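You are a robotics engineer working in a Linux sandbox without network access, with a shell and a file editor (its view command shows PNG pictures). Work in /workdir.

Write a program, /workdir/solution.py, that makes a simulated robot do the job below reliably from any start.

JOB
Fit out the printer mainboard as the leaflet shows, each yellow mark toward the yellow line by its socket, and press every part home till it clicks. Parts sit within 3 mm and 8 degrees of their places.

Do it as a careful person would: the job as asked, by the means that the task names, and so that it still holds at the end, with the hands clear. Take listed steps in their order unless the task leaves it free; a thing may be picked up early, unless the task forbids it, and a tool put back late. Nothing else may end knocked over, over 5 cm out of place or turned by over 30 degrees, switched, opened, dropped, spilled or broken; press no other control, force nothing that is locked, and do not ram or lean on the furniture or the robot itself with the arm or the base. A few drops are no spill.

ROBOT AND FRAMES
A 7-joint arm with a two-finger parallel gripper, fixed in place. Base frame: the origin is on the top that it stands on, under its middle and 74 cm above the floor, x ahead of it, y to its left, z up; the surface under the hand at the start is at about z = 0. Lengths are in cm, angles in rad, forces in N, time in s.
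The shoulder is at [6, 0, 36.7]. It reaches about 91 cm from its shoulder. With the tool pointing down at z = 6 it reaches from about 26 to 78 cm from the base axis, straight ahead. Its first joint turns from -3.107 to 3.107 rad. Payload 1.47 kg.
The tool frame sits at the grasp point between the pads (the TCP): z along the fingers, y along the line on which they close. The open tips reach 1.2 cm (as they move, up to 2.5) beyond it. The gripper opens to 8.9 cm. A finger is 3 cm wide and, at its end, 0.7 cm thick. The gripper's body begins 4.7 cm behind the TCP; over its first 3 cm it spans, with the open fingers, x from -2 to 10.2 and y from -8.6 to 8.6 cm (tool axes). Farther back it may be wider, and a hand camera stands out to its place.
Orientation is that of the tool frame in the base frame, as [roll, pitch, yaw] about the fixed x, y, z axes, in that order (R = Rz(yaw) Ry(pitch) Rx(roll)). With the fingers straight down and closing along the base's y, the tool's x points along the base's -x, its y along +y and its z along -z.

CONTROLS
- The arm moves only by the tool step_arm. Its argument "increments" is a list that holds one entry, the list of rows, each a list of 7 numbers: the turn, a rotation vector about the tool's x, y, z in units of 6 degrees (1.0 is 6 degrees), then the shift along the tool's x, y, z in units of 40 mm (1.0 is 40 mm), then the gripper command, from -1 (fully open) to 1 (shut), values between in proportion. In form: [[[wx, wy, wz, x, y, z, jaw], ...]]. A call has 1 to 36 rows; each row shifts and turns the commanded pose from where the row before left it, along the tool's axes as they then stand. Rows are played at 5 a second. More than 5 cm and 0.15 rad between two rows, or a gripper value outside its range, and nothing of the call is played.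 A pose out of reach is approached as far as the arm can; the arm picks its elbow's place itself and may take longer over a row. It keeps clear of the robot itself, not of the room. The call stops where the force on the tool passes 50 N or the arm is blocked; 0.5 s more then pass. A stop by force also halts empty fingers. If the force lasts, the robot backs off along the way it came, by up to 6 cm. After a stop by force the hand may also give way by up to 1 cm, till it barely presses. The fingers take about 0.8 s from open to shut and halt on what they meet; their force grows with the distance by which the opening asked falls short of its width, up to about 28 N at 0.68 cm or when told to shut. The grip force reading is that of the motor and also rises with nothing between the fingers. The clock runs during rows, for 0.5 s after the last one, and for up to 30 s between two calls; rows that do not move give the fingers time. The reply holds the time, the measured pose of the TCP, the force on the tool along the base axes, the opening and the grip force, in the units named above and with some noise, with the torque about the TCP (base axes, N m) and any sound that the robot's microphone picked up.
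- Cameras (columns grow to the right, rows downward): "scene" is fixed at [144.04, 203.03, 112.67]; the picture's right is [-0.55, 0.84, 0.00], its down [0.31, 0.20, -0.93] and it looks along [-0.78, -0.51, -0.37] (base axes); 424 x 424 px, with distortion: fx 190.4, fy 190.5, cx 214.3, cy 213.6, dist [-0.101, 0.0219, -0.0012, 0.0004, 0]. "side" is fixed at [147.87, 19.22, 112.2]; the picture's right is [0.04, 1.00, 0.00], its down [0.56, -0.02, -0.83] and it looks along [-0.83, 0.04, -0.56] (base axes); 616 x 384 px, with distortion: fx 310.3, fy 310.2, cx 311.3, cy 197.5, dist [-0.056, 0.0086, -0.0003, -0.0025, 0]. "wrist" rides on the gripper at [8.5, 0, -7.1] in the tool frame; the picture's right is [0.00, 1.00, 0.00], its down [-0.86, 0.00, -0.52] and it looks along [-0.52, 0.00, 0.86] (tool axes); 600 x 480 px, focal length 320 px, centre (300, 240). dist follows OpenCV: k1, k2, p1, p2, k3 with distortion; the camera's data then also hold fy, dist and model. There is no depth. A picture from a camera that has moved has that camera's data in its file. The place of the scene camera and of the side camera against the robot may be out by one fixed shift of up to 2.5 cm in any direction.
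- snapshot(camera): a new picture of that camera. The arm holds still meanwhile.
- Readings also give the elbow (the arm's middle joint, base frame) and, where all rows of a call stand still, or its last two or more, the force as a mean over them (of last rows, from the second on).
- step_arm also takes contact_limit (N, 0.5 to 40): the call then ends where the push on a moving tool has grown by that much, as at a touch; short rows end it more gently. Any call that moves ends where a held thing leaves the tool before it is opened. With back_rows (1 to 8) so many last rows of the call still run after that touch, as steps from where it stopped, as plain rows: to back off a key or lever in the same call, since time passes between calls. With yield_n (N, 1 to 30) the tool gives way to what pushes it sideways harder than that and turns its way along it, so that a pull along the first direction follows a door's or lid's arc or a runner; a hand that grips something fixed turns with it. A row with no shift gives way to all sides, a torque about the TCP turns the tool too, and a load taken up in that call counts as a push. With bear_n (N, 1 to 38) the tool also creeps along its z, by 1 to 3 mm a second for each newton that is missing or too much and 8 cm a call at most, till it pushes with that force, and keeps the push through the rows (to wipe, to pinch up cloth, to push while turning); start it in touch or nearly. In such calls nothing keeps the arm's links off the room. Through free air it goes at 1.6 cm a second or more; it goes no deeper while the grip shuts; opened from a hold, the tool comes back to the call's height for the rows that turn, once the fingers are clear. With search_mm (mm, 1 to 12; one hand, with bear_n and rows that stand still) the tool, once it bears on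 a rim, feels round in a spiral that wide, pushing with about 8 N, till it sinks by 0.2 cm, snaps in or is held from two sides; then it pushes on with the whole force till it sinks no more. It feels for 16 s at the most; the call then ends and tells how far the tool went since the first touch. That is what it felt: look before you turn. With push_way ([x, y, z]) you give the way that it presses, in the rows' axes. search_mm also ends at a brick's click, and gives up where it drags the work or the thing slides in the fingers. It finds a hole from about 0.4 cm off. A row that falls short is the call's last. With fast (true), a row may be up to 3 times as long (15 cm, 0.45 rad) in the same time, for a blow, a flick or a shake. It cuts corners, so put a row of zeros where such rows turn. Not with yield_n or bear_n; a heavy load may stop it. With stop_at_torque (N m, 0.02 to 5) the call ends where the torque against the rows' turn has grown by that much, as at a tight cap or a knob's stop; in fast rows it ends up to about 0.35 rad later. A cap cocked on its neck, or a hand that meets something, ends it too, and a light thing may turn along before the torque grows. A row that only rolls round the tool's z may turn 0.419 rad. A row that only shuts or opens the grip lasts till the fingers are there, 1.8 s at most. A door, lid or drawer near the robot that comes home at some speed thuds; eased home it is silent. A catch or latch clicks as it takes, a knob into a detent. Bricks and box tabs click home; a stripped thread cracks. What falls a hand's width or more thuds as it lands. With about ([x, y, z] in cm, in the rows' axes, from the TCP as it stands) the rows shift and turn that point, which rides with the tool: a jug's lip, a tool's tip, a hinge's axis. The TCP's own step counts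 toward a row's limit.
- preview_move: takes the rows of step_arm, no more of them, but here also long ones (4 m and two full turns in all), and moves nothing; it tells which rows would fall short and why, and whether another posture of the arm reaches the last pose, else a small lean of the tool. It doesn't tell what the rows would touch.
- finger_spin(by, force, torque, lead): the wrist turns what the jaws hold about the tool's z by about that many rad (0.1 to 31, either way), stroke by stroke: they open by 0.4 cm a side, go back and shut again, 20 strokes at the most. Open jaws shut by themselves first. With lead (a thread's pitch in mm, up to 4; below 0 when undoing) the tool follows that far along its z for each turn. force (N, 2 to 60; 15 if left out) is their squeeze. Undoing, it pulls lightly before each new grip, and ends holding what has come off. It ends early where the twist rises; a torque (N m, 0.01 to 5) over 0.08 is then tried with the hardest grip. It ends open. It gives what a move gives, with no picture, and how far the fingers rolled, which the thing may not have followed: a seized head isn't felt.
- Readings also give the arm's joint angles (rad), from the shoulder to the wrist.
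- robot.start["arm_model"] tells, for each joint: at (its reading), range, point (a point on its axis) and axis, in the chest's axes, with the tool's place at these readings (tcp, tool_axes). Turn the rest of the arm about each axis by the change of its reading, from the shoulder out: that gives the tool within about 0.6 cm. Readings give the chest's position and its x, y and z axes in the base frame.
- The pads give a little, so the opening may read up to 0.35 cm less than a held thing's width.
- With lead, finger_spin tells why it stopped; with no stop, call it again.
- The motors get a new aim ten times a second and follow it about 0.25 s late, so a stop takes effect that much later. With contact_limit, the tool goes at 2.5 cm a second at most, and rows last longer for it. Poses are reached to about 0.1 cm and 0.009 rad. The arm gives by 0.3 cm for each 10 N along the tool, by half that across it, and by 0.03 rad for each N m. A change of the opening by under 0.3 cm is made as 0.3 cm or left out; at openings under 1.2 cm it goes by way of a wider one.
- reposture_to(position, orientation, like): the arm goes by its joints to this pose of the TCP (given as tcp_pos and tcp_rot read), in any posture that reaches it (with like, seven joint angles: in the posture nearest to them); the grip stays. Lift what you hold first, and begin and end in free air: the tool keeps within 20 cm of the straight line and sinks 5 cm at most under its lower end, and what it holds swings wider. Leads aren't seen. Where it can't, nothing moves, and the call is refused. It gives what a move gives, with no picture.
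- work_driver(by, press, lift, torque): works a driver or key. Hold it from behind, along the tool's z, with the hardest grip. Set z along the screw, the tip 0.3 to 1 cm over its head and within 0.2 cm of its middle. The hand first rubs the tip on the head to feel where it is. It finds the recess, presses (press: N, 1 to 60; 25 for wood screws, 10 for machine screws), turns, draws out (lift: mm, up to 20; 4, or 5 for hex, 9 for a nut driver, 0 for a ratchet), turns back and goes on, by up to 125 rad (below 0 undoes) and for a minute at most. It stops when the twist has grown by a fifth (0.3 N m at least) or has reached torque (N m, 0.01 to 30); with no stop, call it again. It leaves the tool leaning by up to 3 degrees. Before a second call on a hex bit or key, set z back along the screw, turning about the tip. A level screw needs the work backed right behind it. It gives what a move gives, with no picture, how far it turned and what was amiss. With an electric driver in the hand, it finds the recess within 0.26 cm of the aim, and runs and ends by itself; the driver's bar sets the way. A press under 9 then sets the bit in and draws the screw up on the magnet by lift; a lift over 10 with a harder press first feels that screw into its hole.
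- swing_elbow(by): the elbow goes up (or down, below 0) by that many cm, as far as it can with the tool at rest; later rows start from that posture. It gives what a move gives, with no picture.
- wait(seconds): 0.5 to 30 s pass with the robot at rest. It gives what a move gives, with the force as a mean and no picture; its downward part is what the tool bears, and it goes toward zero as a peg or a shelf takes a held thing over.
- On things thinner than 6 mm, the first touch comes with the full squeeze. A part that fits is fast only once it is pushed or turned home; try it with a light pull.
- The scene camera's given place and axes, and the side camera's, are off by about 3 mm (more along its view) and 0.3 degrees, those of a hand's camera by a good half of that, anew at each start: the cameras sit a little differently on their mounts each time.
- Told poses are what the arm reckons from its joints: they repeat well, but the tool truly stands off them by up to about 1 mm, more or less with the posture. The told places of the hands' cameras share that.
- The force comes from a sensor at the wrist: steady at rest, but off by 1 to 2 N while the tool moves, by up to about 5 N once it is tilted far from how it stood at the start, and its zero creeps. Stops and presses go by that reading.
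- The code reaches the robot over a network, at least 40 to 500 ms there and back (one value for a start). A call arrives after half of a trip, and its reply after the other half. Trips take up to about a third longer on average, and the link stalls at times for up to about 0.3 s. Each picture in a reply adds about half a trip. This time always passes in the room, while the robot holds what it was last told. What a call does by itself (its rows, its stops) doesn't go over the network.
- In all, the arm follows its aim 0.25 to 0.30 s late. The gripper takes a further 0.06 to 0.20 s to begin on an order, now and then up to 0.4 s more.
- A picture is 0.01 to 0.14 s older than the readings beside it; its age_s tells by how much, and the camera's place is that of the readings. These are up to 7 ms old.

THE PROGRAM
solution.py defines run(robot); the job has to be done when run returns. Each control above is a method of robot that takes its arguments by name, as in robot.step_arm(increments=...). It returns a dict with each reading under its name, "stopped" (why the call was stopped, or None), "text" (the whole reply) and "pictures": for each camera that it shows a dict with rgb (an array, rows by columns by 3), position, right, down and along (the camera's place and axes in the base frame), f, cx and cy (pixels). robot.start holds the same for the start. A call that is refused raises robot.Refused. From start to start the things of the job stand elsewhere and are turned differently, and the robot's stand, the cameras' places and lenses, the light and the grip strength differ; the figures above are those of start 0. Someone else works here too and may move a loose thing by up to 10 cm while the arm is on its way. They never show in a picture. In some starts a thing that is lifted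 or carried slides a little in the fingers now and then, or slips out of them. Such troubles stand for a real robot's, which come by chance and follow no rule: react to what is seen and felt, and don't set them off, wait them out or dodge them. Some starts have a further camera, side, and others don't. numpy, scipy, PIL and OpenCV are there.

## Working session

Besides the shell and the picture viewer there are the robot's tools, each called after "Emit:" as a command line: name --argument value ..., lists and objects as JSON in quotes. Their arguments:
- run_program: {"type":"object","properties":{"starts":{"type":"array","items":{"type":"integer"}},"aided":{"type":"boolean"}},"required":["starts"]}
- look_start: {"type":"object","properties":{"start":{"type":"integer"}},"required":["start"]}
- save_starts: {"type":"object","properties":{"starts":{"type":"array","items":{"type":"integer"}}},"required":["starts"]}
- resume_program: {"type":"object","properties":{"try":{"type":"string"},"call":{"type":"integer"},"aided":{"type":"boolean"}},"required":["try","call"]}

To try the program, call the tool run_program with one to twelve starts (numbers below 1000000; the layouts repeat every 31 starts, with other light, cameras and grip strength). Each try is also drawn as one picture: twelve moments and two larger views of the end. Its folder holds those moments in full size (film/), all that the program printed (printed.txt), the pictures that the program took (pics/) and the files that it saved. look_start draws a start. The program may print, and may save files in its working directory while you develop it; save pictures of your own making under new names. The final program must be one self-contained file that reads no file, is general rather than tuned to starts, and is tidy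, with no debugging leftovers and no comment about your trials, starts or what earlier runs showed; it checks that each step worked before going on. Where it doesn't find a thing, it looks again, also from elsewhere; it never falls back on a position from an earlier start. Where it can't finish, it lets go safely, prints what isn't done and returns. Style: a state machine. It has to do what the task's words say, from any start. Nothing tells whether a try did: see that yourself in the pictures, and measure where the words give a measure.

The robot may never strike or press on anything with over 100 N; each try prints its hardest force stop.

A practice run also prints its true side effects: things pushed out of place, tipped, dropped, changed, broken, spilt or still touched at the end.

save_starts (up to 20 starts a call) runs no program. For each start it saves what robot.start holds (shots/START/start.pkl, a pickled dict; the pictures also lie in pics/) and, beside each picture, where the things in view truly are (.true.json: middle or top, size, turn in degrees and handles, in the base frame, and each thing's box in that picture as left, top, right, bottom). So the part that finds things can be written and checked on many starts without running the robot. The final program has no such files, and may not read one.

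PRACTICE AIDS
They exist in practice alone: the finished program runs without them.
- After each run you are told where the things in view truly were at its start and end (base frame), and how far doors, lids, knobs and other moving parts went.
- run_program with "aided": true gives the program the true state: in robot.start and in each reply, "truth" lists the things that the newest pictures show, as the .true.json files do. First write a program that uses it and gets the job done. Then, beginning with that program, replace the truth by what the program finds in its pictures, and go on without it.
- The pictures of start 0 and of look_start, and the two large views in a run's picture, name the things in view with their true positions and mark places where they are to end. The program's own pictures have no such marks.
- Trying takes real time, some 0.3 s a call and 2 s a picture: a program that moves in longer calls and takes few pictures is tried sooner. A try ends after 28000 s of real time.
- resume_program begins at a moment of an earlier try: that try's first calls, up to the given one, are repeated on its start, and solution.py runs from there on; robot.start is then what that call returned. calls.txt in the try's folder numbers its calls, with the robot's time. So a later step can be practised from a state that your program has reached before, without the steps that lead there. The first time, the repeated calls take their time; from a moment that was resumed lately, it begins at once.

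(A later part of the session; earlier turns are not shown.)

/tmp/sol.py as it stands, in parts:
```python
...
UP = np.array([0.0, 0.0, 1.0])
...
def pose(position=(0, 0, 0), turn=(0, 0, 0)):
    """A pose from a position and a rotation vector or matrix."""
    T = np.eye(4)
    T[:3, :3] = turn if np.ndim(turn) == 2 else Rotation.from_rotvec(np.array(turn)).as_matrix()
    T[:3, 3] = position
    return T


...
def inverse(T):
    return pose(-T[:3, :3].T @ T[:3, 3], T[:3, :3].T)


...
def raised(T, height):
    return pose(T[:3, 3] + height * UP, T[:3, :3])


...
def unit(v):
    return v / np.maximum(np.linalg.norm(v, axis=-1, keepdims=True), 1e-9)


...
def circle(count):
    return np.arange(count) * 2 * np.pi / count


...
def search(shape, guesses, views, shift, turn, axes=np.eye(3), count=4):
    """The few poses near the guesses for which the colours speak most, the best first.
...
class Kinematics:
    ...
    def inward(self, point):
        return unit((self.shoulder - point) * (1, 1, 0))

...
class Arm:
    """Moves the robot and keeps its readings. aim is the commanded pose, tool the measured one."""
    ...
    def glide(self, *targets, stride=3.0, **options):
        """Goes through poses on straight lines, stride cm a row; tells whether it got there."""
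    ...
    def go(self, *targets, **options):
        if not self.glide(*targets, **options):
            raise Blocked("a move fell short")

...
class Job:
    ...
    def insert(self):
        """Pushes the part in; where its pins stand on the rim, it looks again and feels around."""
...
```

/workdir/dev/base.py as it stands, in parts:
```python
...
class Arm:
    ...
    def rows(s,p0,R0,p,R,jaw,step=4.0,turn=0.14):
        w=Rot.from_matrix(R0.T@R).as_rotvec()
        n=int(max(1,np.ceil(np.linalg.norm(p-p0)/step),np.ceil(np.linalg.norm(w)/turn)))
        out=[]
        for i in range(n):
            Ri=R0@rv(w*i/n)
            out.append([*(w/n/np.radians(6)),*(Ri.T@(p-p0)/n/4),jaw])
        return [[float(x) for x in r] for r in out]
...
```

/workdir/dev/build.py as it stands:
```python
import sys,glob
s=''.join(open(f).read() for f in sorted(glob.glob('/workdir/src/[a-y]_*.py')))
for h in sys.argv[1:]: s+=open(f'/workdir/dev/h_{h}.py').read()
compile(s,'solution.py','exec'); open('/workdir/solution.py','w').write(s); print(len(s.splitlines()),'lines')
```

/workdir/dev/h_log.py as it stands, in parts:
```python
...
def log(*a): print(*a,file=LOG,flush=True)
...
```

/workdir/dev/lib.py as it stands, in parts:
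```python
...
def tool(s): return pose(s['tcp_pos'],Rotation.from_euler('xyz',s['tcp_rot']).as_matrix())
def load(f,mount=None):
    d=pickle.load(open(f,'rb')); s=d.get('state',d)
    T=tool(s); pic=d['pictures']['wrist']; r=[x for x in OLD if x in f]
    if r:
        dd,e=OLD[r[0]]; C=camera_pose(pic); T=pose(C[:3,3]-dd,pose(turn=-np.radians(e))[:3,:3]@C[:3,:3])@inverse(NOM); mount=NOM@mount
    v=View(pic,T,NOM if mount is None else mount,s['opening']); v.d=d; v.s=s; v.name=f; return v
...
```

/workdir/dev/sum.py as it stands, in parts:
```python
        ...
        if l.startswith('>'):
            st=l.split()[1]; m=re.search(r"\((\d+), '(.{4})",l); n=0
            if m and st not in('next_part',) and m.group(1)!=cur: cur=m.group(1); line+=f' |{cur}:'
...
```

Emit:
run_program --starts '[7,8,5,6,9,1,12,26]' --aided true

```text
start 7: the program ran to its end; ended at 1242 s after 940 calls; force stops 0; side effects: none; picture: runs/011_start7/film.png
truly, at the start (base frame, cm): stepper driver middle [30.0, -32.5, 2.9], turned -180.0 degrees; stepper driver middle [24.2, -32.5, 2.9], turned -180.0 degrees; stepper driver middle [24.2, -25.5, 2.9], turned 90.0 degrees; plug-in relay middle [67.8, -32.5, 3.0], turned -180.0 degrees; red fuse middle [67.8, -18.5, 2.8], turned -180.0 degrees; blue fuse middle [67.8, -25.5, 2.8], turned -90.0 degrees; purple processor module middle [62.0, -29.4, 2.7], turned -90.0 degrees; teal radio module middle [30.0, -25.5, 2.6], turned -180.0 degrees; green terminal plug middle [73.6, -32.5, 3.0], turned -180.0 degrees; green terminal plug middle [73.6, -25.5, 3.0], turned -90.0 degrees; green terminal plug middle [73.6, -18.4, 3.0], turned -180.0 degrees; screen module middle [27.0, -18.5, 2.6], turned -180.0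 degrees; menu wheel middle [28.8, -12.2, 0.8], turned 17.0 degrees; printer mainboard middle [46.0, -24.0, 2.8], turned -180.0 degrees; mainboard kit board middle [46.0, -25.5, 1.3], turned -180.0 degrees; mainboard leaflet middle [40.4, -50.1, 13.3], turned 179.0 degrees
truly, at the end (base frame, cm): stepper driver middle [37.3, -28.7, 3.9], turned 180.0 degrees; stepper driver middle [42.9, -28.7, 3.9], turned -180.0 degrees; stepper driver middle [40.1, -28.7, 3.9], turned 180.0 degrees; stepper driver middle [45.7, -28.7, 3.9], turned -180.0 degrees; stepper driver middle [48.5, -28.7, 3.9], turned -180.0 degrees; plug-in relay middle [51.9, -28.5, 3.9], turned -179.0 degrees; red fuse middle [51.9, -24.1, 3.7], turned 180.0 degrees; blue fuse middle [51.9, -19.7, 3.7], turned -180.0 degrees; purple processor module middle [46.0, -24.1, 3.7], turned -180.0 degrees; teal radio module middle [38.7, -24.1, 3.6], turned -180.0 degrees; green terminal plug middle [55.5, -28.5, 3.9], turned -180.0 degrees; green terminal plug middle [55.5, -19.7, 3.9], turned -180.0 degrees; green terminal plug middle [55.5, -24.1, 3.9], turned -180.0 degrees; screen module middle [45.3, -19.5, 3.6], turned -180.0 degrees; menu wheel middle [38.3, -19.7, 4.0], turned -128.0 degrees; printer mainboard middle [46.1, -24.1, 2.8], turned -180.0 degrees
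truly, parts that move: brown mailer front wall turns from 90 (shut) to 0 (open) degrees: 0 at the start, 0 to 0 on the way, 0 at the end
All parts are pressed home.

start 8: the program ran to its end; ended at 545 s after 344 calls; force stops 0; side effects: none; picture: runs/011_start8/film.png
truly, at the start (base frame, cm): plug-in relay middle [62.8, -32.5, 3.0], turned -180.0 degrees; red fuse middle [62.8, -18.5, 2.8], turned -180.0 degrees; blue fuse middle [62.8, -25.5, 2.8], turned -90.0 degrees; purple processor module middle [57.0, -29.4, 2.7], turned -90.0 degrees; green terminal plug middle [68.6, -32.5, 3.0], turned -180.0 degrees; green terminal plug middle [68.6, -25.5, 3.0], turned -90.0 degrees; green terminal plug middle [68.6, -18.4, 3.0], turned -180.0 degrees; screen module middle [22.0, -18.5, 2.6], turned -180.0 degrees
truly, at the end (base frame, cm): stepper driver middle [48.3, -38.1, 0.7], turned -142.0 degrees; plug-in relay middle [46.8, -28.4, 3.9], turned -180.0 degrees; blue fuse middle [62.8, -25.5, 2.8], turned -90.0 degrees; purple processor module middle [57.0, -29.4, 2.7], turned -90.0 degrees; green terminal plug middle [68.6, -32.5, 3.0], turned -180.0 degrees; green terminal plug middle [68.6, -25.5, 3.0], turned -90.0 degrees; green terminal plug middle [68.6, -18.4, 3.0], turned -180.0 degrees; screen module middle [22.0, -18.5, 2.6], turned -180.0 degrees; mainboard leaflet middle [46.6, -49.5, 13.3], turned -179.0 degrees; printer mainboard middle [41.0, -24.0, 2.8], turned -180.0 degrees; mainboard kit board middle [41.0, -25.5, 1.3], turned -180.0 degrees
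Not done: stepper driver, stepper driver, stepper driver, stepper driver, stepper driver, radio module, processor module, blue fuse, red fuse, menu wheel, screen module, terminal plug, terminal plug, terminal plug

start 5: the program ran to its end; ended at 1125 s after 752 calls; force stops 0; side effects: none; picture: runs/011_start5/film.png
truly, at the start (base frame, cm): stepper driver middle [22.5, 60.0, 2.9], turned 90.0 degrees; stepper driver middle [22.5, 65.8, 2.9], turned 90.0 degrees; stepper driver middle [22.5, 71.6, 2.9], turned -180.0 degrees; stepper driver middle [29.5, 65.8, 2.9], turned 0.0 degrees; stepper driver middle [29.5, 71.6, 2.9], turned 90.0 degrees; plug-in relay middle [22.5, 22.2, 3.0], turned 90.0 degrees; red fuse middle [36.5, 22.2, 2.8], turned 90.0 degrees; blue fuse middle [29.5, 22.2, 2.8], turned -180.0 degrees; purple processor module middle [25.5, 28.0, 2.7], turned 180.0 degrees; teal radio module middle [29.5, 60.0, 2.6], turned 90.0 degrees; green terminal plug middle [22.5, 16.4, 3.0], turned 90.0 degrees; green terminal plug middle [29.5, 16.4, 3.0], turned -180.0 degrees; green terminal plug middle [36.5, 16.4, 3.0], turned 90.0 degrees; screen module middle [36.5, 63.0, 2.6], turned 90.0 degrees; menu wheel middle [45.1, 58.7, 0.8], turned 167.0 degrees; printer mainboard middle [31.0, 44.0, 2.8], turned 90.0 degrees
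truly, at the end (base frame, cm): stepper driver middle [26.4, 44.4, 3.9], turned 90.0 degrees; stepper driver middle [26.4, 41.6, 3.9], turned 89.0 degrees; stepper driver middle [26.4, 47.2, 3.9], turned 90.0 degrees; stepper driver middle [26.4, 50.0, 3.9], turned 90.0 degrees; stepper driver middle [26.4, 52.8, 3.9], turned 90.0 degrees; plug-in relay middle [26.7, 38.2, 3.9], turned 90.0 degrees; red fuse middle [36.5, 22.2, 2.8], turned 90.0 degrees; blue fuse middle [29.5, 22.2, 2.8], turned -180.0 degrees; purple processor module middle [25.6, 28.0, 2.7], turned -180.0 degrees; teal radio module middle [31.2, 27.1, 2.2], turned -151.0 degrees; green terminal plug middle [22.5, 16.4, 3.0], turned 90.0 degrees; green terminal plug middle [29.5, 16.4, 3.0], turned -180.0 degrees; screen module middle [36.5, 63.0, 2.6], turned 90.0 degrees; menu wheel middle [45.1, 58.7, 0.8], turned 167.0 degrees; printer mainboard middle [31.0, 44.0, 2.8], turned 90.0 degrees; mainboard kit board middle [29.5, 44.0, 1.3], turned 90.0 degrees
Not done: radio module, processor module, blue fuse, red fuse, menu wheel, screen module, terminal plug, terminal plug, terminal plug

start 6: the program ran to its end; ended at 525 s after 360 calls; force stops 0; side effects: none; picture: runs/011_start6/film.png
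truly, at the start (base frame, cm): stepper driver middle [60.0, -22.5, 2.9], turned 0.0 degrees; stepper driver middle [65.8, -22.5, 2.9], turned 0.0 degrees; stepper driver middle [71.6, -22.5, 2.9], turned 90.0 degrees; stepper driver middle [65.8, -29.5, 2.9], turned -90.0 degrees; stepper driver middle [71.6, -29.5, 2.9], turned 0.0 degrees; teal radio module middle [60.0, -29.5, 2.6], turned 0.0 degrees; screen module middle [63.0, -36.5, 2.6], turned 0.0 degrees; menu wheel middle [63.9, -47.0, 0.9], turned -120.0 degrees; printer mainboard middle [44.0, -31.0, 2.8], turned 0.0 degrees; mainboard kit board middle [44.0, -29.5, 1.3], turned 0.0 degrees; mainboard leaflet middle [46.9, -4.8, 13.3], turned 2.0 degrees; gift tray middle [44.0, -32.0, -17.5], turned 0.0 degrees
truly, at the end (base frame, cm): stepper driver middle [60.1, -22.6, 2.9], turned 0.0 degrees; plug-in relay middle [38.8, -16.7, 1.0], turned -75.0 degrees; blue fuse middle [22.2, -29.7, 2.8], turned 90.0 degrees; purple processor module middle [28.1, -25.7, 2.7], turned 90.0 degrees; teal radio module middle [60.1, -29.6, 2.6], turned 0.0 degrees; green terminal plug middle [16.4, -22.6, 3.0], turned 0.0 degrees; green terminal plug middle [16.4, -29.7, 3.0], turned 90.0 degrees; green terminal plug middle [16.4, -36.7, 3.0], turned 0.0 degrees; screen module middle [63.1, -36.6, 2.6], turned 0.0 degrees; mainboard leaflet middle [46.9, -4.8, 13.3], turned 2.0 degrees; printer mainboard middle [44.1, -31.2, 2.8], turned 0.0 degrees; mainboard kit board middle [44.1, -29.7, 1.3], turned 0.0 degrees; gift tray middle [44.0, -32.0, -17.5], turned 0.0 degrees
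truly, parts that move: brown mailer front wall turns from 90 (shut) to 0 (open) degrees: 0 at the start, 0 to 0 on the way, 0 at the end
Not done: relay, stepper driver, stepper driver, stepper driver, stepper driver, stepper driver, radio module, processor module, blue fuse, red fuse, menu wheel, screen module, terminal plug, terminal plug, terminal plug

start 9: the program ran to its end; ended at 1096 s after 737 calls; force stops 0; side effects: none; picture: runs/011_start9/film.png
truly, at the start (base frame, cm): red fuse middle [41.5, -10.1, 2.8], turned 45.0 degrees; purple processor module middle [37.9, 1.7, 2.7], turned 135.0 degrees; screen module middle [70.3, 18.8, 2.6], turned 45.0 degrees; menu wheel middle [75.4, 14.9, 0.8], turned 114.0 degrees; printer mainboard middle [53.0, 9.2, 2.8], turned 45.0 degrees; mainboard kit board middle [52.0, 10.3, 1.3], turned 45.0 degrees
truly, at the end (base frame, cm): stepper driver middle [50.1, 12.7, 3.9], turned 45.0 degrees; stepper driver middle [48.1, 10.8, 3.9], turned 45.0 degrees; stepper driver middle [52.1, 14.7, 3.9], turned 45.0 degrees; stepper driver middle [54.1, 16.7, 3.9], turned 45.0 degrees; stepper driver middle [56.1, 18.7, 3.9], turned 45.0 degrees; plug-in relay middle [45.9, 8.2, 3.9], turned 46.0 degrees; red fuse middle [41.5, -10.1, 2.8], turned 45.0 degrees; blue fuse middle [36.6, -5.1, 2.8], turned 135.0 degrees; purple processor module middle [37.9, 1.8, 2.7], turned 135.0 degrees; teal radio module middle [41.8, -2.0, 2.2], turned 135.0 degrees; green terminal plug middle [27.5, -4.3, 3.0], turned 45.0 degrees; green terminal plug middle [32.5, -9.2, 3.0], turned 135.0 degrees; screen module middle [70.4, 18.8, 2.6], turned 45.0 degrees; printer mainboard middle [53.1,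 9.2, 2.8], turned 45.0 degrees; mainboard kit board middle [52.0, 10.3, 1.3], turned 45.0 degrees; mainboard leaflet middle [33.9, 26.3, 13.3], turned 42.0 degrees
truly, parts that move: brown mailer back wall turns from 90 (shut) to 0 (open) degrees: -0 at the start, -0 to -0 on the way, -0 at the end; brown mailer front wall turns from 90 (shut) to 0 (open) degrees: 0 at the start, 0 to 0 on the way, 0 at the end
Not done: radio module, processor module, blue fuse, red fuse, menu wheel, screen module, terminal plug, terminal plug, terminal plug

start 1: the program ran to its end; ended at 979 s after 631 calls; force stops 0; side effects: none; picture: runs/011_start1/film.png
truly, at the start (base frame, cm): plug-in relay middle [67.8, -37.5, 3.0], turned -180.0 degrees; red fuse middle [67.8, -23.5, 2.8], turned -180.0 degrees; blue fuse middle [67.8, -30.5, 2.8], turned -90.0 degrees; purple processor module middle [62.0, -34.4, 2.7], turned -90.0 degrees; green terminal plug middle [73.6, -37.5, 3.0], turned -180.0 degrees; green terminal plug middle [73.6, -30.5, 3.0], turned -90.0 degrees; green terminal plug middle [73.6, -23.4, 3.0], turned -180.0 degrees; screen module middle [27.0, -23.5, 2.6], turned -180.0 degrees
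truly, at the end (base frame, cm): stepper driver middle [37.2, -33.6, 3.9], turned 180.0 degrees; stepper driver middle [42.8, -33.6, 3.9], turned 180.0 degrees; stepper driver middle [45.6, -33.6, 3.9], turned 180.0 degrees; stepper driver middle [48.4, -33.6, 3.9], turned 180.0 degrees; stepper driver middle [40.0, -33.6, 3.9], turned 180.0 degrees; plug-in relay middle [51.8, -33.4, 3.9], turned 179.0 degrees; red fuse middle [51.8, -29.0, 3.7], turned 180.0 degrees; blue fuse middle [51.9, -24.6, 3.7], turned 179.0 degrees; purple processor module middle [45.9, -29.0, 3.7], turned 180.0 degrees; teal radio module middle [38.7, -29.0, 3.6], turned 180.0 degrees; green terminal plug middle [55.4, -29.0, 3.9], turned 180.0 degrees; green terminal plug middle [55.5, -24.6, 3.9], turned 180.0 degrees; green terminal plug middle [55.4, -33.4, 3.9], turned 180.0 degrees; screen module middle [45.3, -24.4, 3.6], turned 180.0 degrees; menu wheel middle [38.3, -24.6, 4.0], turned -36.0 degrees; printer mainboard middle [46.0, -29.0, 2.8], turned 180.0 degrees
truly, parts that move: brown mailer back wall turns from 90 (shut) to 0 (open) degrees: -0 at the start, -0 to -0 on the way, -0 at the end; brown mailer front wall turns from 90 (shut) to 0 (open) degrees: 0 at the start, 0 to 0 on the way, 0 at the end; brown mailer left inner wall turns from 90 (shut) to 0 (open) degrees: 0 at the start, 0 to 0 on the way, 0 at the end
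All parts are pressed home.

start 12: the program ran to its end; ended at 722 s after 354 calls; force stops 0; side effects: none; picture: runs/011_start12/film.png
truly, at the start (base frame, cm): stepper driver middle [58.3, 26.5, 2.9], turned 45.0 degrees; stepper driver middle [62.4, 30.6, 2.9], turned 45.0 degrees; stepper driver middle [67.4, 25.7, 2.9], turned -45.0 degrees; stepper driver middle [71.5, 29.8, 2.9], turned 45.0 degrees; plug-in relay middle [31.6, -0.2, 3.0], turned 45.0 degrees; red fuse middle [41.5, -10.1, 2.8], turned 45.0 degrees; blue fuse middle [36.6, -5.1, 2.8], turned 135.0 degrees; purple processor module middle [37.9, 1.7, 2.7], turned 135.0 degrees; teal radio module middle [63.3, 21.6, 2.6], turned 45.0 degrees; green terminal plug middle [27.5, -4.3, 3.0], turned 45.0 degrees; green terminal plug middle [32.5, -9.3, 3.0], turned 135.0 degrees; green terminal plug middle [37.4, -14.2, 3.0], turned 45.0 degrees; screen module middle [70.3, 18.8, 2.6], turned 45.0 degrees; menu wheel middle [75.9, 17.1, 0.8], turned -15.0 degrees; mainboard leaflet middle [34.2, 26.5, 13.3], turned 45.0 degrees; printer mainboard middle [53.0, 9.2, 2.8], turned 45.0 degrees
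truly, at the end (base frame, cm): stepper driver middle [58.3, 26.5, 2.9], turned 45.0 degrees; stepper driver middle [62.4, 30.6, 2.9], turned 45.0 degrees; plug-in relay middle [40.6, 16.3, 0.8], turned -28.0 degrees; purple processor module middle [37.9, 1.7, 2.7], turned 135.0 degrees; screen module middle [70.4, 18.8, 2.6], turned 45.0 degrees; mainboard leaflet middle [34.2, 26.5, 13.3], turned 45.0 degrees; printer mainboard middle [53.1, 9.2, 2.8], turned 45.0 degrees; mainboard kit board middle [52.0, 10.3, 1.3], turned 45.0 degrees; gift tray middle [53.7, 8.5, -17.5], turned 45.0 degrees
truly, parts that move: brown mailer back wall turns from 90 (shut) to 0 (open) degrees: -0 at the start, -0 to -0 on the way, -0 at the end; brown mailer lid turns from 90 (shut) to 0 (open) degrees: -0 at the start, -0 to -0 on the way, -0 at the end; brown mailer front wall turns from 90 (shut) to 0 (open) degrees: 0 at the start, 0 to 0 on the way, 0 at the end
Not done: relay, stepper driver, stepper driver, stepper driver, stepper driver, stepper driver, radio module, processor module, blue fuse, red fuse, menu wheel, screen module, terminal plug, terminal plug, terminal plug

start 26: the program ran to its end; ended at 813 s after 629 calls; force stops 0; side effects: none; picture: runs/011_start26/film.png
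truly, at the start (base frame, cm): stepper driver middle [30.0, -37.5, 2.9], turned -180.0 degrees; stepper driver middle [24.2, -37.5, 2.9], turned -180.0 degrees; stepper driver middle [18.4, -37.5, 2.9], turned -90.0 degrees; stepper driver middle [24.2, -30.5, 2.9], turned 90.0 degrees; stepper driver middle [18.4, -30.5, 2.9], turned -180.0 degrees; plug-in relay middle [67.8, -37.5, 3.0], turned -180.0 degrees; red fuse middle [67.8, -23.5, 2.8], turned -180.0 degrees; blue fuse middle [67.8, -30.5, 2.8], turned -90.0 degrees; purple processor module middle [62.0, -34.4, 2.7], turned -90.0 degrees; teal radio module middle [30.0, -30.5, 2.6], turned -180.0 degrees; green terminal plug middle [73.6, -37.5, 3.0], turned -180.0 degrees; green terminal plug middle [73.6, -30.5, 3.0], turned -90.0 degrees; green terminal plug middle [73.6, -23.4, 3.0], turned -180.0 degrees; screen module middle [27.0, -23.5, 2.6], turned -180.0 degrees; menu wheel middle [28.6, -14.7, 0.8], turned -49.0 degrees; mainboard leaflet middle [49.2, -54.6, 13.3], turned 175.0 degrees
truly, at the end (base frame, cm): stepper driver middle [45.6, -33.6, 3.9], turned 180.0 degrees; stepper driver middle [48.4, -33.6, 3.9], turned 180.0 degrees; stepper driver middle [42.8, -33.6, 3.9], turned 180.0 degrees; stepper driver middle [37.2, -33.6, 3.9], turned 180.0 degrees; stepper driver middle [40.0, -33.6, 3.9], turned 180.0 degrees; plug-in relay middle [51.8, -33.5, 3.9], turned 180.0 degrees; red fuse middle [51.8, -29.1, 3.7], turned 180.0 degrees; blue fuse middle [51.8, -24.7, 3.7], turned 180.0 degrees; purple processor module middle [45.9, -29.0, 3.7], turned 180.0 degrees; teal radio module middle [38.6, -29.0, 3.6], turned 180.0 degrees; green terminal plug middle [55.4, -29.1, 3.9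], turned 180.0 degrees; green terminal plug middle [55.4, -24.7, 3.9], turned 180.0 degrees; green terminal plug middle [55.4, -33.5, 3.9], turned 180.0 degrees; screen module middle [45.3, -24.4, 3.6], turned 180.0 degrees; menu wheel middle [38.2, -24.6, 4.0], turned -41.0 degrees; printer mainboard middle [46.0, -29.0, 2.8], turned 180.0 degrees
truly, parts that move: brown mailer front wall turns from 90 (shut) to 0 (open) degrees: 0 at the start, 0 to 0 on the way, 0 at the end
All parts are pressed home.
```

```bash
cd /workdir; python3 dev/sum.py runs/011_* | sed 's/!! Slipped() after_slip locate/SLIP/g' | cut -c1-1500
```

```text
== runs/011_start1
 seek_kit |0: h-.06 -.04* |1: h-.04 .02* |2: T[-.03 -.06 .28]1 h-.14! RIM.28 T[.06 -.03 .45]1 h.32! RIM1.06 T[-.34 -.00 -.06]1 h-.36! RIM.54 -.00* |3: h.01 .06* |4: T[.07 -.06 .24]0 h-.31! RIM.13 T[.03 -.03 .45]0 h.34! RIM1.12 T[-.26 -.04 -.08]0 h-.40! RIM.58 -.06* |5: h-.03 .04* |6: h.03 -.07* |7: h-.04 .27 press -.02* |8: h.01 -.09* |9: h.04 -.08* |10: locate h.02 RIM.83 !! KitMoved() seek_kit h.06 -.08* |11: h.04 -.03* |12: SLIP h.06 .23 locate h-.05 -.03* |13: h-.06 -.07* |14: h-.02 -.03* review t979
== runs/011_start12
 seek_kit |0: h.07? .47 locate T[-.35 -.01 -.39]90 h-.01? -.07 press -.68 locate !! no plan locatex12 t722
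== runs/011_start26
 seek_kit |0: h-.07 -.06* |1: h.07 .02* |2: h-.04 .06* |3: h.09 .05* |4: h-.01 .02* |5: h.01 .06* |6: h-.01 RIM.54 -.16* |7: h.03 -.03* |8: h.07? -.11* |9: h.00? -.09* locate |10: locate set_down locate locate set_down locate h.04 -.04* |11: h.05 -.05* |12: h-.04 -.02* |13: h.22! .17* locate |14: h-.04 -.08* review t812
== runs/011_start5
 seek_kit |0: h.07 -.06* |1: h-.07 .05* |2: h-.08 .01* |3: h.06 .01* |4: h-.00 .04* |5: h-.24? .06* press .10 |6: h-.01 .47 locate set_down locate set_down locate set_down locate set_down locate set_down locate set_down locate set_down locate set_down locate set_down locate set_down locate set_down locate set_down locate set_down locate set_down locate t1125
== runs/011_start6
 seek_kit |0: h-.10? .52 locate SLIPx5 T[-.35 -.02 -.38]90 h.02? -.04 press -1.42 locate !! no plan locatex7 t524
== runs/011_start7
 seek_kit |0: h-.01 -.10* |1: h.01 .01* |2: h.03 .05* |3: h.02 .04* |4: h.01 .03* |5: h.02 .08* |6: h.00 -.07* |7: h.02 .34 press RIM.53 .40 press RIM.49 locate .46 press RIM.44 locate .40 locate h.05 -.09* |8: h.01 -.11* |9: h.07 -.08* locate |10: locate locate h-.07 -.00* |11: h-.00 .53 locate h-.21! .33 locate h-.04 .49 locate h-.14! RIM.51 h.05 RIM.61 RIM.59 -.05* |12: h.04 -.08* |13: h-.01 -.07* |14: h-.05 .38 locate h.20! RIM.85 h.12! .11 locate h-.05 -.04* review t1242
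== runs/011_start8
 seek_kit |0: h-.08 -.08* |1: SLIP !! no plan locatex14 t544
== runs/011_start9
 seek_kit |0: h-.06? -.05* |1: h-.02 .03* |2: h.00 .00* |3: h.02 .02* |4: h.04 .01* |5: h-.22? .00* |6: h-.01 .42 locate set_down locate set_down locate set_down locate set_down locate set_down locate set_down locate set_down locate set_down locate set_down locate set_down locate set_down locate set_down locate set_down locate set_down locate t1096
```

```bash
cd /workdir && cat > dev/pushes.py <<'E'
import sys,re
# pushes.py run:part ... : z:Fz(lateral) of each push, with sideways travel
for a in sys.argv[1:]:
    r,p=a.split(':'); on=False; rows=[]
    for l in open(f'/workdir/runs/{r}/log.txt'):
        if l.startswith('>'): on=f'({p},' in l and l.split()[1] in('insert','press'); st=l.split()[1]; rows=[]; continue
        if not on: continue
        m=re.match(r'\s+#(\d+) (\w+) t(\d+) \[(.*?)\] F (\[.*?\]) o (\S+)',l)
        if m: rows.append(([float(x) for x in m.group(4).split()],eval(m.group(5)),m.group(1)))
        if l.startswith('  push'):
            w=l.split(); sh=float(w[1].replace('RIM','')); z0=rows[-1][0][2]-sh
            k=next((i for i,q in enumerate(rows) if q[1][2]>2 and i>2),len(rows))-1; x0,y0,_=rows[k][0]
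            s=' '.join('%.2f:%.0f'%(q[0][2]-z0,q[1][2])+('(%.2f,%.2f)'%(q[0][0]-x0,q[0][1]-y0) if abs(q[0][0]-x0)+abs(q[0][1]-y0)>.12 else '') for q in rows[k:])
            print(a[9:],st[:3],'#'+rows[k][2],s.replace('0.','.'),'Fxy',rows[-1][1][:2],'*' if w[3]=='True' else ''); rows=[]
E
python3 dev/pushes.py 011_start12:0 011_start6:0 011_start5:6 011_start9:6 011_start7:7 011_start7:11 011_start7:14 011_start1:7 011_start1:12 011_start26:6 011_start1:6 011_start1:11 011_start1:0 011_start1:13 011_start1:10 011_start1:3
```

```text
12:0 ins #49 .59:4 .54:6 .51:10 .50:13 .50:18 .50:22 .49:27 .48:30 .47:34 Fxy [-5.3, -1.7] 
12:0 ins #97 .09:-0 -.04:3 -.04:7 -.04:11 -.04:18 -.04:20 -.06:24 -.06:29 -.07:33 Fxy [-5.0, -1.6] 
12:0 pre #118 .10:0 -.01:2 .00:7 .00:11 -.68:0(.03,.09) Fxy [1.3, 0.4] 
6:0 ins #49 .63:4 .54:8 .54:11 .54:15 .53:20 .53:24 .52:28 .52:32 Fxy [-3.8, 3.4] 
6:0 ins #230 .08:-0 -.03:3 -.03:6 -.03:12 -.03:14 -.03:22 -.04:24 -.04:28 -.04:33 Fxy [-3.8, 3.0] 
6:0 pre #251 .06:-0 .05:4 .04:9 .04:13 .04:17 .04:22 .03:26 -1.42:-0(-.41,.34) Fxy [0.1, 0.0] 
5:6 ins #237 .64:3 .59:6 .56:9 .55:10 .55:14 .55:18 .52:21 .51:23 .51:27 .49:30 .47:32 Fxy [-3.0, -6.4] 
9:6 ins #222 .62:3 .55:5 .55:7 .55:12 .54:14 .54:18 .46:19 .45:23 .44:26 .43:29 .42:32 Fxy [-8.1, -2.0] 
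7:7 ins #236 .64:3 .60:5 .53:7 .52:12 .51:16 .50:21 .46:23 .38:26 .35:29 .34:33 Fxy [-6.3, 2.3] 
7:7 pre #256 .55:2 .55:5 .55:9 .54:14 .54:17 .53:20 Fxy [-4.9, 1.9] 
7:7 ins #275 .68:4 .65:5 .58:9 .55:12 .51:15 .51:20 .48:23 .45:25 .42:29 .40:33 Fxy [-6.3, 3.9] 
7:7 pre #295 .52:0 .52:5 .51:9 .51:13 .50:17 .49:20 Fxy [-5.3, 3.0] 
7:7 ins #333 .65:3 .58:6 .58:11 .57:15 .56:18 .54:19 .51:24 .49:27 .46:31 .46:35 Fxy [-6.9, 3.2] 
7:7 pre #353 .53:0 .47:4 .47:8 .46:11 .46:14 .45:18 .44:22 Fxy [-5.1, 1.8] 
7:7 ins #402 .63:4 .55:7 .55:9 .54:13 .53:17 .52:20 .47:23 .44:28 .43:29 .40:33 Fxy [-6.4, 4.4] 
7:7 ins #441 .64:3 .58:6 .53:9 .51:12 .48:17 .44:18 .31:20 .24:24 -.09:18 Fxy [-0.8, 0.0] *
7:11 ins #608 .65:4 .61:6 .56:11 .55:15 .55:18 .55:22 .54:26 .54:29 .53:33 Fxy [-5.3, 2.7] 
7:11 ins #648 .54:2 .47:4 .39:6 .38:10 .38:14 .37:18 .35:22 .35:26 .34:30 .33:33 Fxy [-6.3, 2.2] 
7:11 ins #689 .63:4 .57:7 .55:9 .55:14 .54:18 .51:22 .50:26 .49:30 .49:33 Fxy [-5.1, 3.0] 
7:11 ins #729 .56:3 .53:5 .51:10 .51:14 .51:18 Fxy [-4.2, 2.1] 
7:11 ins #738 .78:0 .64:4 .62:7 .61:12 .61:15 Fxy [-3.2, 1.3] 
7:11 ins #745 .76:0 .59:3(-.11,.10) .59:8(-.11,.10) .59:10(-.09,.10) .59:15(-.10,.10) Fxy [-2.1, 0.6] 
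7:11 ins #752 .75:1 .69:3 .57:6 .51:10(-.07,-.06) .48:13(-.08,-.06) .47:18 .46:22(-.06,-.06) .32:20(-.06,-.06) .27:25(-.06,-.06) -.05:21 Fxy [-0.8, 0.9] *
7:14 ins #836 .52:3 .42:5 .42:9 .41:12 .41:16 .41:20 .40:22 .40:27 .39:30 .38:33 Fxy [-5.6, 2.2] 
7:14 ins #883 .85:7 Fxy [-3.9, 1.2] 
7:14 ins #890 .28:1 .12:2 .11:6 Fxy [-3.7, 0.2] 
7:14 ins #922 .57:4 .53:6 .48:10 .38:10 .31:12 .25:17 -.04:14 Fxy [-1.3, 0.0] *
1:7 ins #296 .69:3 .59:6 .57:10 .56:16 .55:16 .54:18 .47:22 .35:23 .33:27 .30:30 .27:34(.09,-.04) Fxy [-6.6, 3.4] 
1:7 pre #317 .51:-0 .48:4 .48:8 .47:11 .47:16 .38:16 .31:19 .28:20 -.02:19 Fxy [-1.8, 1.3] *
1:12 ins #524 .24:1 .23:4 Fxy [-1.8, 0.1] 
1:12 ins #555 .62:2 .54:6 .50:8 .50:10 .50:13 .47:16 .30:17 .29:19 -.03:14 Fxy [-0.1, -0.3] *
26:6 ins #217 .60:2 .55:6 .55:9 .55:13 .54:18 Fxy [-3.5, 3.2] 
26:6 ins #226 .85:-0 .60:2 .51:5 .51:9 .51:13 .50:17 .49:21 .49:26 .47:27 -.16:16 Fxy [-0.2, -0.4] *
1:6 ins #270 .58:3 .51:5 .49:9 .45:12 .33:12 .26:16 -.07:12 Fxy [-1.0, -0.1] *
1:11 ins #467 .65:2 .59:5 .55:8 .49:10 .37:13 .34:14 -.03:11 Fxy [-0.2, -0.2] *
1:0 ins #49 .60:3 .57:4 .50:8 .47:10 .45:13 .39:16 .31:17 .27:20 .26:22 -.04:18 Fxy [-1.9, 0.7] *
1:13 ins #583 .57:4 .52:6 .47:8 .41:12 .40:12 .30:14 .27:16 .25:19 -.07:16 Fxy [-0.7, 0.6] *
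1:10 ins #419 .86:-0 .88:5 .88:9 .87:13 .83:15 Fxy [-0.7, 1.6] 
1:10 ins #441 .12:-0 .07:4 .07:6 .05:11 .04:16 .03:20 -.08:21 Fxy [-2.5, 2.3] *
1:3 ins #163 .19:2 .18:7 .17:11 .16:14 .06:16 Fxy [-2.8, 2.5] *
```

```bash
cd /workdir && grep -A5 "^> insert" runs/011_start6/log.txt | head -6 | cut -c1-120; grep -A3 "^> insert (6" runs/011_start5/log.txt | head -4| cut -c1-120; cat > dev/h_exp.py <<'E'

def run(robot):
    arm=Arm(robot); arm.jaw=1.0
    base=raised(arm.tool,-1.05); inward=arm.kinematics.inward(base[:3,3]); side=np.cross(UP,inward); zero=arm.force
    def trial(x,y,yaw,gain,wig=0):
        target=base@pose((x,y,0),(0,0,yaw)); arm.go(raised(target,1.0)); arm.go(raised(target,.8)); arm.go(raised(target,.75))
        aside,force=np.zeros(3),np.zeros(3); s=''
        for depth in np.arange(.45,-2,-.2):
            aside+=0.008*force*(1,1,0); T=pose(aside+gain*max(force[2],0)*inward+depth*UP)@target
            arm.glide(*[T@pose((wig*np.cos(a),wig*np.sin(a),0)) for a in circle(4) if wig and force[2]>2],T,pressing=True)
            force=arm.force-zero; h=(arm.tool-target)[2,3]; s+=' %.2f:%.0f'%(h,force[2])
            if h<.36 or force[2]>15 or arm.clicked: break
        o=(inverse(base)@arm.tool)[:2,3]; s+=' Fr%.1f Ft%.1f up'%(force@inward,force@side); T=arm.tool
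        for u in (0,.25,.5):
            arm.glide(raised(T,u),pressing=True); s+=' %.2f:%.1f'%((arm.tool-target)[2,3],(arm.force-zero)[2])
        print(('%.2f %.2f y%.2f g%.3f w%.1f'%(*o,yaw,gain,wig)+s).replace('0.','.'))
        return arm.clicked
    for t in [(0,0,0,.014),(0,0,0,.026),(.08,0,0,.026),(-.08,0,0,.026),(0,.08,0,.026),(0,-.08,0,.026),(.16,0,0,.026),(-.16,0,0,.026),(0,.16,0,.026),(0,-.16,0,.026),(0,0,.04,.026),(0,0,-.04,.026),(0,0,0,.04),(0,0,0,.026,.3)]:
        if trial(*t): break
E
python3 dev/build.py exp
```

```text
> insert (0, 'relay') cpu43
   #47 step t98 [-5.78 4.42 7.20] F [0.4, 0.1, -0.5] o 1.56 j -0.7 0.4 0.0 2.4 -0.0 0.3 0.9  
   #48 step t99 [-5.93 4.43 6.89] F [0.2, -0.1, 0.2] o 1.56 j -0.7 0.4 0.0 2.4 -0.0 0.3 0.9  
   #49 step t100 [-5.90 4.38 6.78] F [-0.2, 0.4, 3.6] o 1.56 j -0.7 0.4 0.0 2.4 -0.0 0.3 0.9  
   #50 step t100 [-5.92 4.37 6.69] F [-1.0, 0.8, 8.1] o 1.56 j -0.7 0.4 0.0 2.4 -0.0 0.3 0.9  
   #51 step t101 [-5.92 4.37 6.69] F [-1.6, 1.1, 11.2] o 1.56 j -0.7 0.4 0.0 2.4 -0.0 0.3 0.9  
> insert (6, 'radio module') cpu57
   #235 step t299 [7.32 0.02 7.55] F [0.2, 0.1, 0.4] o 1.05 j 1.1 0.7 0.0 1.8 -0.0 0.6 -0.4  
   #236 step t300 [7.27 0.05 7.26] F [0.0, 0.1, 0.1] o 1.05 j 1.1 0.7 0.0 1.8 -0.0 0.6 -0.4  
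   #237 step t301 [7.28 0.02 7.08] F [-0.4, 0.9, 3.2] o 1.05 j 1.1 0.7 0.0 1.8 -0.0 0.6 -0.4  
1524 lines
```

Emit:
resume_program --try "011_start6" --call 47

```text
start 6: the program ran to its end; ended at 216 s after 144 calls; force stops 0; side effects: main relay is still touched; picture: runs/012_start6/film.png
truly, at the start (base frame, cm): stepper driver middle [60.0, -22.5, 2.9], turned 0.0 degrees; stepper driver middle [65.8, -22.5, 2.9], turned 0.0 degrees; stepper driver middle [71.6, -22.5, 2.9], turned 90.0 degrees; stepper driver middle [65.8, -29.5, 2.9], turned -90.0 degrees; stepper driver middle [71.6, -29.5, 2.9], turned 0.0 degrees; teal radio module middle [60.0, -29.5, 2.6], turned 0.0 degrees; screen module middle [63.0, -36.5, 2.6], turned 0.0 degrees; menu wheel middle [63.9, -47.0, 0.9], turned -120.0 degrees; printer mainboard middle [44.0, -31.0, 2.8], turned 0.0 degrees; mainboard kit board middle [44.0, -29.5, 1.3], turned 0.0 degrees; mainboard leaflet middle [46.9, -4.8, 13.3], turned 2.0 degrees; gift tray middle [44.0, -32.0, -17.5], turned 0.0 degrees
truly, at the end (base frame, cm): plug-in relay middle [38.3, -26.7, 4.6], turned 0.0 degrees; purple processor module middle [28.1, -25.6, 2.7], turned 90.0 degrees; printer mainboard middle [44.1, -31.1, 2.8], turned 0.0 degrees; mainboard kit board middle [44.1, -29.5, 1.3], turned 0.0 degrees; mainboard leaflet middle [46.9, -4.8, 13.3], turned 2.0 degrees; gift tray middle [44.0, -32.0, -17.5], turned 0.0 degrees; upper cell holder middle [32.5, -33.2, -33.4], turned 0.0 degrees; protection board middle [32.5, -40.5, -32.3], turned 0.0 degrees
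truly, parts that move: brown mailer front wall turns from 90 (shut) to 0 (open) degrees: 0 at the start, 0 to 0 on the way, 0 at the end
.04 .07 y.00 g.014 w.0 .61:5 .56:8 .56:11 .56:17 Fr3.9 Ft1.0 up .63:1.9 .81:.4 1.04:.4
.00 .05 y.00 g.026 w.0 .58:5 .53:6 .53:11 .53:15 Fr2.4 Ft1.1 up .57:2.0 .81:.2 1.00:.1
.06 .09 y.00 g.026 w.0 .58:5 .58:8 .57:11 .57:15 Fr2.4 Ft.8 up .61:2.2 .80:.2 1.03:.2
-.05 .08 y.00 g.026 w.0 .58:5 .54:6 .49:10 .47:13 .38:15 Fr1.2 Ft1.2 up .40:1.4 .65:2.5 .88:.3
-.01 .08 y.00 g.026 w.0 .61:4 .56:5 .51:10 .46:12 .44:16 Fr1.1 Ft-.7 up .55:3.9 .66:1.3 .91:.2
.01 .03 y.00 g.026 w.0 .57:5 .53:7 .51:11 .50:13 .50:17 Fr2.0 Ft1.3 up .56:2.8 .73:.1 .95:.3
.16 -.01 y.00 g.026 w.0 .58:3 .58:7 .58:11 .58:15 Fr2.6 Ft.3 up .58:1.1 .81:.2 1.04:.0
-.15 .03 y.00 g.026 w.0 .57:4 .52:6 .49:10 .47:12 .44:16 Fr1.3 Ft-.3 up .57:3.1 .67:1.3 .93:.2
.05 .05 y.00 g.026 w.0 .59:4 .55:6 .54:10 .54:14 .54:18 Fr1.1 Ft-.1 up .58:2.1 .77:.1 1.00:.2
.01 -.17 y.00 g.026 w.0 .57:3 .57:7 .57:11 .57:15 Fr2.3 Ft-.9 up .57:.8 .80:.1 1.05:-.1
.00 .03 y.04 g.026 w.0 .60:4 .52:7 .51:9 .51:14 .50:17 Fr1.9 Ft.8 up .57:3.1 .76:.0 .97:.2
-.01 -.00 y-.04 g.026 w.0 .79:10 .78:13 .77:16 Fr2.0 Ft1.7 up .77:3.3 .98:.2 1.18:.2
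-.03 .01 y.00 g.040 w.0 .76:9 .76:12 .76:16 Fr-.3 Ft-.1 up .77:3.7 .91:1.0 1.15:.2
-.04 .04 y.00 g.026 w.3 .75:10 .69:10 .57:12 .54:18 Fr3.1 Ft.8 up .54:3.7 .62:-.1 .96:.5
```

Emit:
resume_program --try "011_start5" --call 235

```text
start 5: the program ran to its end; ended at 441 s after 165 calls; force stops 0; side effects: main radio is still touched; picture: runs/013_start5/film.png
truly, at the start (base frame, cm): stepper driver middle [22.5, 60.0, 2.9], turned 90.0 degrees; stepper driver middle [22.5, 65.8, 2.9], turned 90.0 degrees; stepper driver middle [22.5, 71.6, 2.9], turned -180.0 degrees; stepper driver middle [29.5, 65.8, 2.9], turned 0.0 degrees; stepper driver middle [29.5, 71.6, 2.9], turned 90.0 degrees; plug-in relay middle [22.5, 22.2, 3.0], turned 90.0 degrees; red fuse middle [36.5, 22.2, 2.8], turned 90.0 degrees; blue fuse middle [29.5, 22.2, 2.8], turned -180.0 degrees; purple processor module middle [25.5, 28.0, 2.7], turned 180.0 degrees; teal radio module middle [29.5, 60.0, 2.6], turned 90.0 degrees; green terminal plug middle [22.5, 16.4, 3.0], turned 90.0 degrees; green terminal plug middle [29.5, 16.4, 3.0], turned -180.0 degrees; green terminal plug middle [36.5, 16.4, 3.0], turned 90.0 degrees; screen module middle [36.5, 63.0, 2.6], turned 90.0 degrees; menu wheel middle [45.1, 58.7, 0.8], turned 167.0 degrees; printer mainboard middle [31.0, 44.0, 2.8], turned 90.0 degrees
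truly, at the end (base frame, cm): stepper driver middle [26.5, 44.5, 3.9], turned 90.0 degrees; stepper driver middle [26.5, 47.3, 3.9], turned 90.0 degrees; stepper driver middle [26.5, 50.1, 3.9], turned 90.0 degrees; stepper driver middle [26.5, 52.9, 3.9], turned 90.0 degrees; teal radio module middle [31.0, 51.6, 4.6], turned 90.0 degrees; screen module middle [36.6, 63.0, 2.6], turned 90.0 degrees; printer mainboard middle [31.1, 44.1, 2.8], turned 90.0 degrees; mainboard kit board middle [29.5, 44.0, 1.3], turned 90.0 degrees; mainboard leaflet middle [6.0, 55.2, 13.3], turned 91.0 degrees
.03 -.00 y.00 g.014 w.0 .58:3 .50:5 .50:10 .50:12 .49:16 Fr5.3 Ft-.4 up .53:1.4 .70:.0 .97:.0
.01 -.02 y.00 g.026 w.0 .58:2 .51:4 .51:9 .50:11 .50:13 .49:17 Fr4.0 Ft-.6 up .52:1.6 .70:-.1 .94:-.1
.06 .04 y.00 g.026 w.0 .51:1 .51:3 .51:7 .50:10 .50:14 .48:16 Fr2.6 Ft.2 up .52:2.2 .73:.0 .97:.0
-.07 -.02 y.00 g.026 w.0 .60:2 .49:5 .44:6 .39:9 .36:11 Fr1.0 Ft-.4 up .44:2.8 .61:.6 .83:.0
-.01 .01 y.00 g.026 w.0 .54:3 .49:5 .49:6 .49:10 .48:13 .48:17 Fr3.7 Ft-.8 up .51:2.0 .66:.1 .93:.1
-.01 -.01 y.00 g.026 w.0 .56:3 .48:4 .48:7 .47:11 .47:14 .46:16 Fr1.8 Ft1.6 up .51:2.4 .68:.0 .93:-.1
.17 -.00 y.00 g.026 w.0 .48:1 .48:4 .48:7 .48:10 .47:14 .47:16 Fr2.4 Ft.8 up .48:1.5 .67:.3 1.00:.2
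-.09 -.03 y.00 g.026 w.0 .53:3 .48:4 .45:7 .41:9 .40:11 .34:14 Fr2.9 Ft-.3 up .44:2.3 .57:1.0 .78:.2
-.01 .04 y.00 g.026 w.0 .50:2 .49:5 .42:6 .42:11 .41:14 .40:16 Fr1.7 Ft-1.4 up .47:2.2 .62:.5 .94:.3
.05 -.17 y.00 g.026 w.0 .49:0 .48:4 .48:6 .48:10 .47:12 .49:16 Fr3.4 Ft-.3 up .47:.7 .73:.0 1.03:.2
.02 -.00 y.04 g.026 w.0 .58:2 .48:4 .46:7 .46:10 .45:13 .45:17 Fr2.6 Ft.6 up .49:2.5 .66:.1 .95:.3
-.05 .01 y-.04 g.026 w.0 .52:3 .46:5 .41:8 .39:10 .39:14 .38:16 Fr1.6 Ft.3 up .40:4.1 .61:.7 .85:.1
-.03 .00 y.00 g.040 w.0 .58:2 .49:4 .43:6 .41:11 .41:11 .41:14 .40:17 Fr1.3 Ft.4 up .45:2.1 .62:.3 .86:.1
-.02 .02 y.00 g.026 w.3 .57:2 .47:5 .42:8 .36:9 Fr-.4 Ft-.8 up .44:2.6 .61:.5 .83:.2
```

```bash
cd /workdir && cat > /tmp/t9.py <<'E'
import sys,re; sys.path.insert(0,'dev')
from lib import *
A=[]
for r in sorted(glob.glob('runs/011_*')):
    seen=set(); rows=[]; out=''
    for l in open(r+'/log.txt'):
        if l.startswith('>'): st=l.split()[1]; m=re.search(r'\((\d+),',l); p=m and int(m.group(1)); rows=[]; continue
        if ' snap ' in l: sn=int(l.split()[-1]); sst=st
        if l.startswith('  held'): h=float(l.split()[1])
        m=re.match(r'\s+#(\d+) (\w+) t(\d+) \[(.*?)\] F (\[.*?\]) o (\S+)',l)
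        if m: rows.append([float(x) for x in m.group(4).split()]+eval(m.group(5)))
        if l.startswith('  push') and st=='insert' and p not in seen:
            seen.add(p); d=pickle.load(open(f'{r}/s{sn:03}_{sst}.pkl','rb')); T=tool(d['state']); R=(inverse(d['kit'])@T)[:3,:3]
            off=np.array(re.search(r'off \[(.*)\]',l).group(1).split(),float); X=np.array(rows); tg=X[-1,:3]-R@off; E=X[:,:3]-tg
            k=max(2,np.argmax(X[:,5]>2)); inw=d['kit'][:3,:3].T@unit(((6,0,0)-T[:3,3])*(1,1,0)); B=np.column_stack([inw,np.cross(UP,inw)])
            h12=np.interp(12,np.maximum.accumulate(X[:,5]),E[:,2])
            A.append(np.r_[E[0]@B,E[1]@B,E[k]@B,E[k+1]@B])
            if p not in(1,2,3,4,5,10): out+=' %d:(%.2f %.2f) h%.2f →%.2f%s'%(p,*(E[k]@R)[:2],h,h12,'*' if 'True' in l else '')
    print(r[14:],out.replace('0.','.'))
print(np.mean(A,0),np.std(A,0),sep='\n')
E
python3 /tmp/t9.py
```

```text
Traceback (most recent call last):
  File "/tmp/t9.py", line 17, in <module>
    A.append(np.r_[E[0]@B,E[1]@B,E[k]@B,E[k+1]@B])
                                        ~^^^^^
IndexError: index 5 is out of bounds for axis 0 with size 5
```

```bash
cd /workdir && sed -i 's/E\[k+1\]@B/E[min(k+1,len(E)-1)]@B/' /tmp/t9.py && python3 /tmp/t9.py
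```

```text
1  0:(.09 .02) h-.06 →.46* 6:(.01 .02) h.03 →.45* 7:(-.02 .03) h-.04 →.57 8:(.11 -.01) h.01 →.47* 9:(.02 -.05) h.04 →.45* 11:(.01 -.05) h.04 →.40* 12:(.18 -.03) h.06 →.23 13:(.17 .04) h-.06 →.40* 14:(.13 .01) h-.02 →.47*
12  0:(.02 -.00) h.07 →.50
26  0:(.13 .03) h-.07 →.50* 6:(.07 -.00) h-.01 →.55 7:(.03 .01) h.03 →.54* 8:(.03 -.00) h.07 →.42* 9:(.06 -.03) h.00 →.46* 11:(.07 -.01) h.05 →.54* 12:(.05 -.00) h-.04 →.20* 13:(.31 .03) h.22 →.42* 14:(.06 .02) h-.04 →.26*
5  0:(.06 .00) h.07 →.51* 6:(.04 -.02) h-.01 →.55
6  0:(.06 .01) h-.10 →.54
7  0:(-.01 .02) h-.01 →.33* 6:(.01 -.03) h.00 →.44* 7:(.04 .04) h.02 →.52 8:(.03 -.02) h.01 →.37* 9:(.04 -.03) h.07 →-.08* 11:(.08 -.05) h-.00 →.56 12:(.20 .02) h.04 →.38* 13:(.04 .05) h-.01 →.45* 14:(.12 -.00) h-.05 →.41
8  0:(-.03 -.03) h-.08 →.43*
9  0:(.00 -.02) h-.06 →.47* 6:(.04 .00) h-.01 →.55
[-0.03   0.006 -0.001  0.005 -0.024  0.009 -0.029  0.011]
[0.039 0.036 0.034 0.033 0.027 0.033 0.026 0.037]
```

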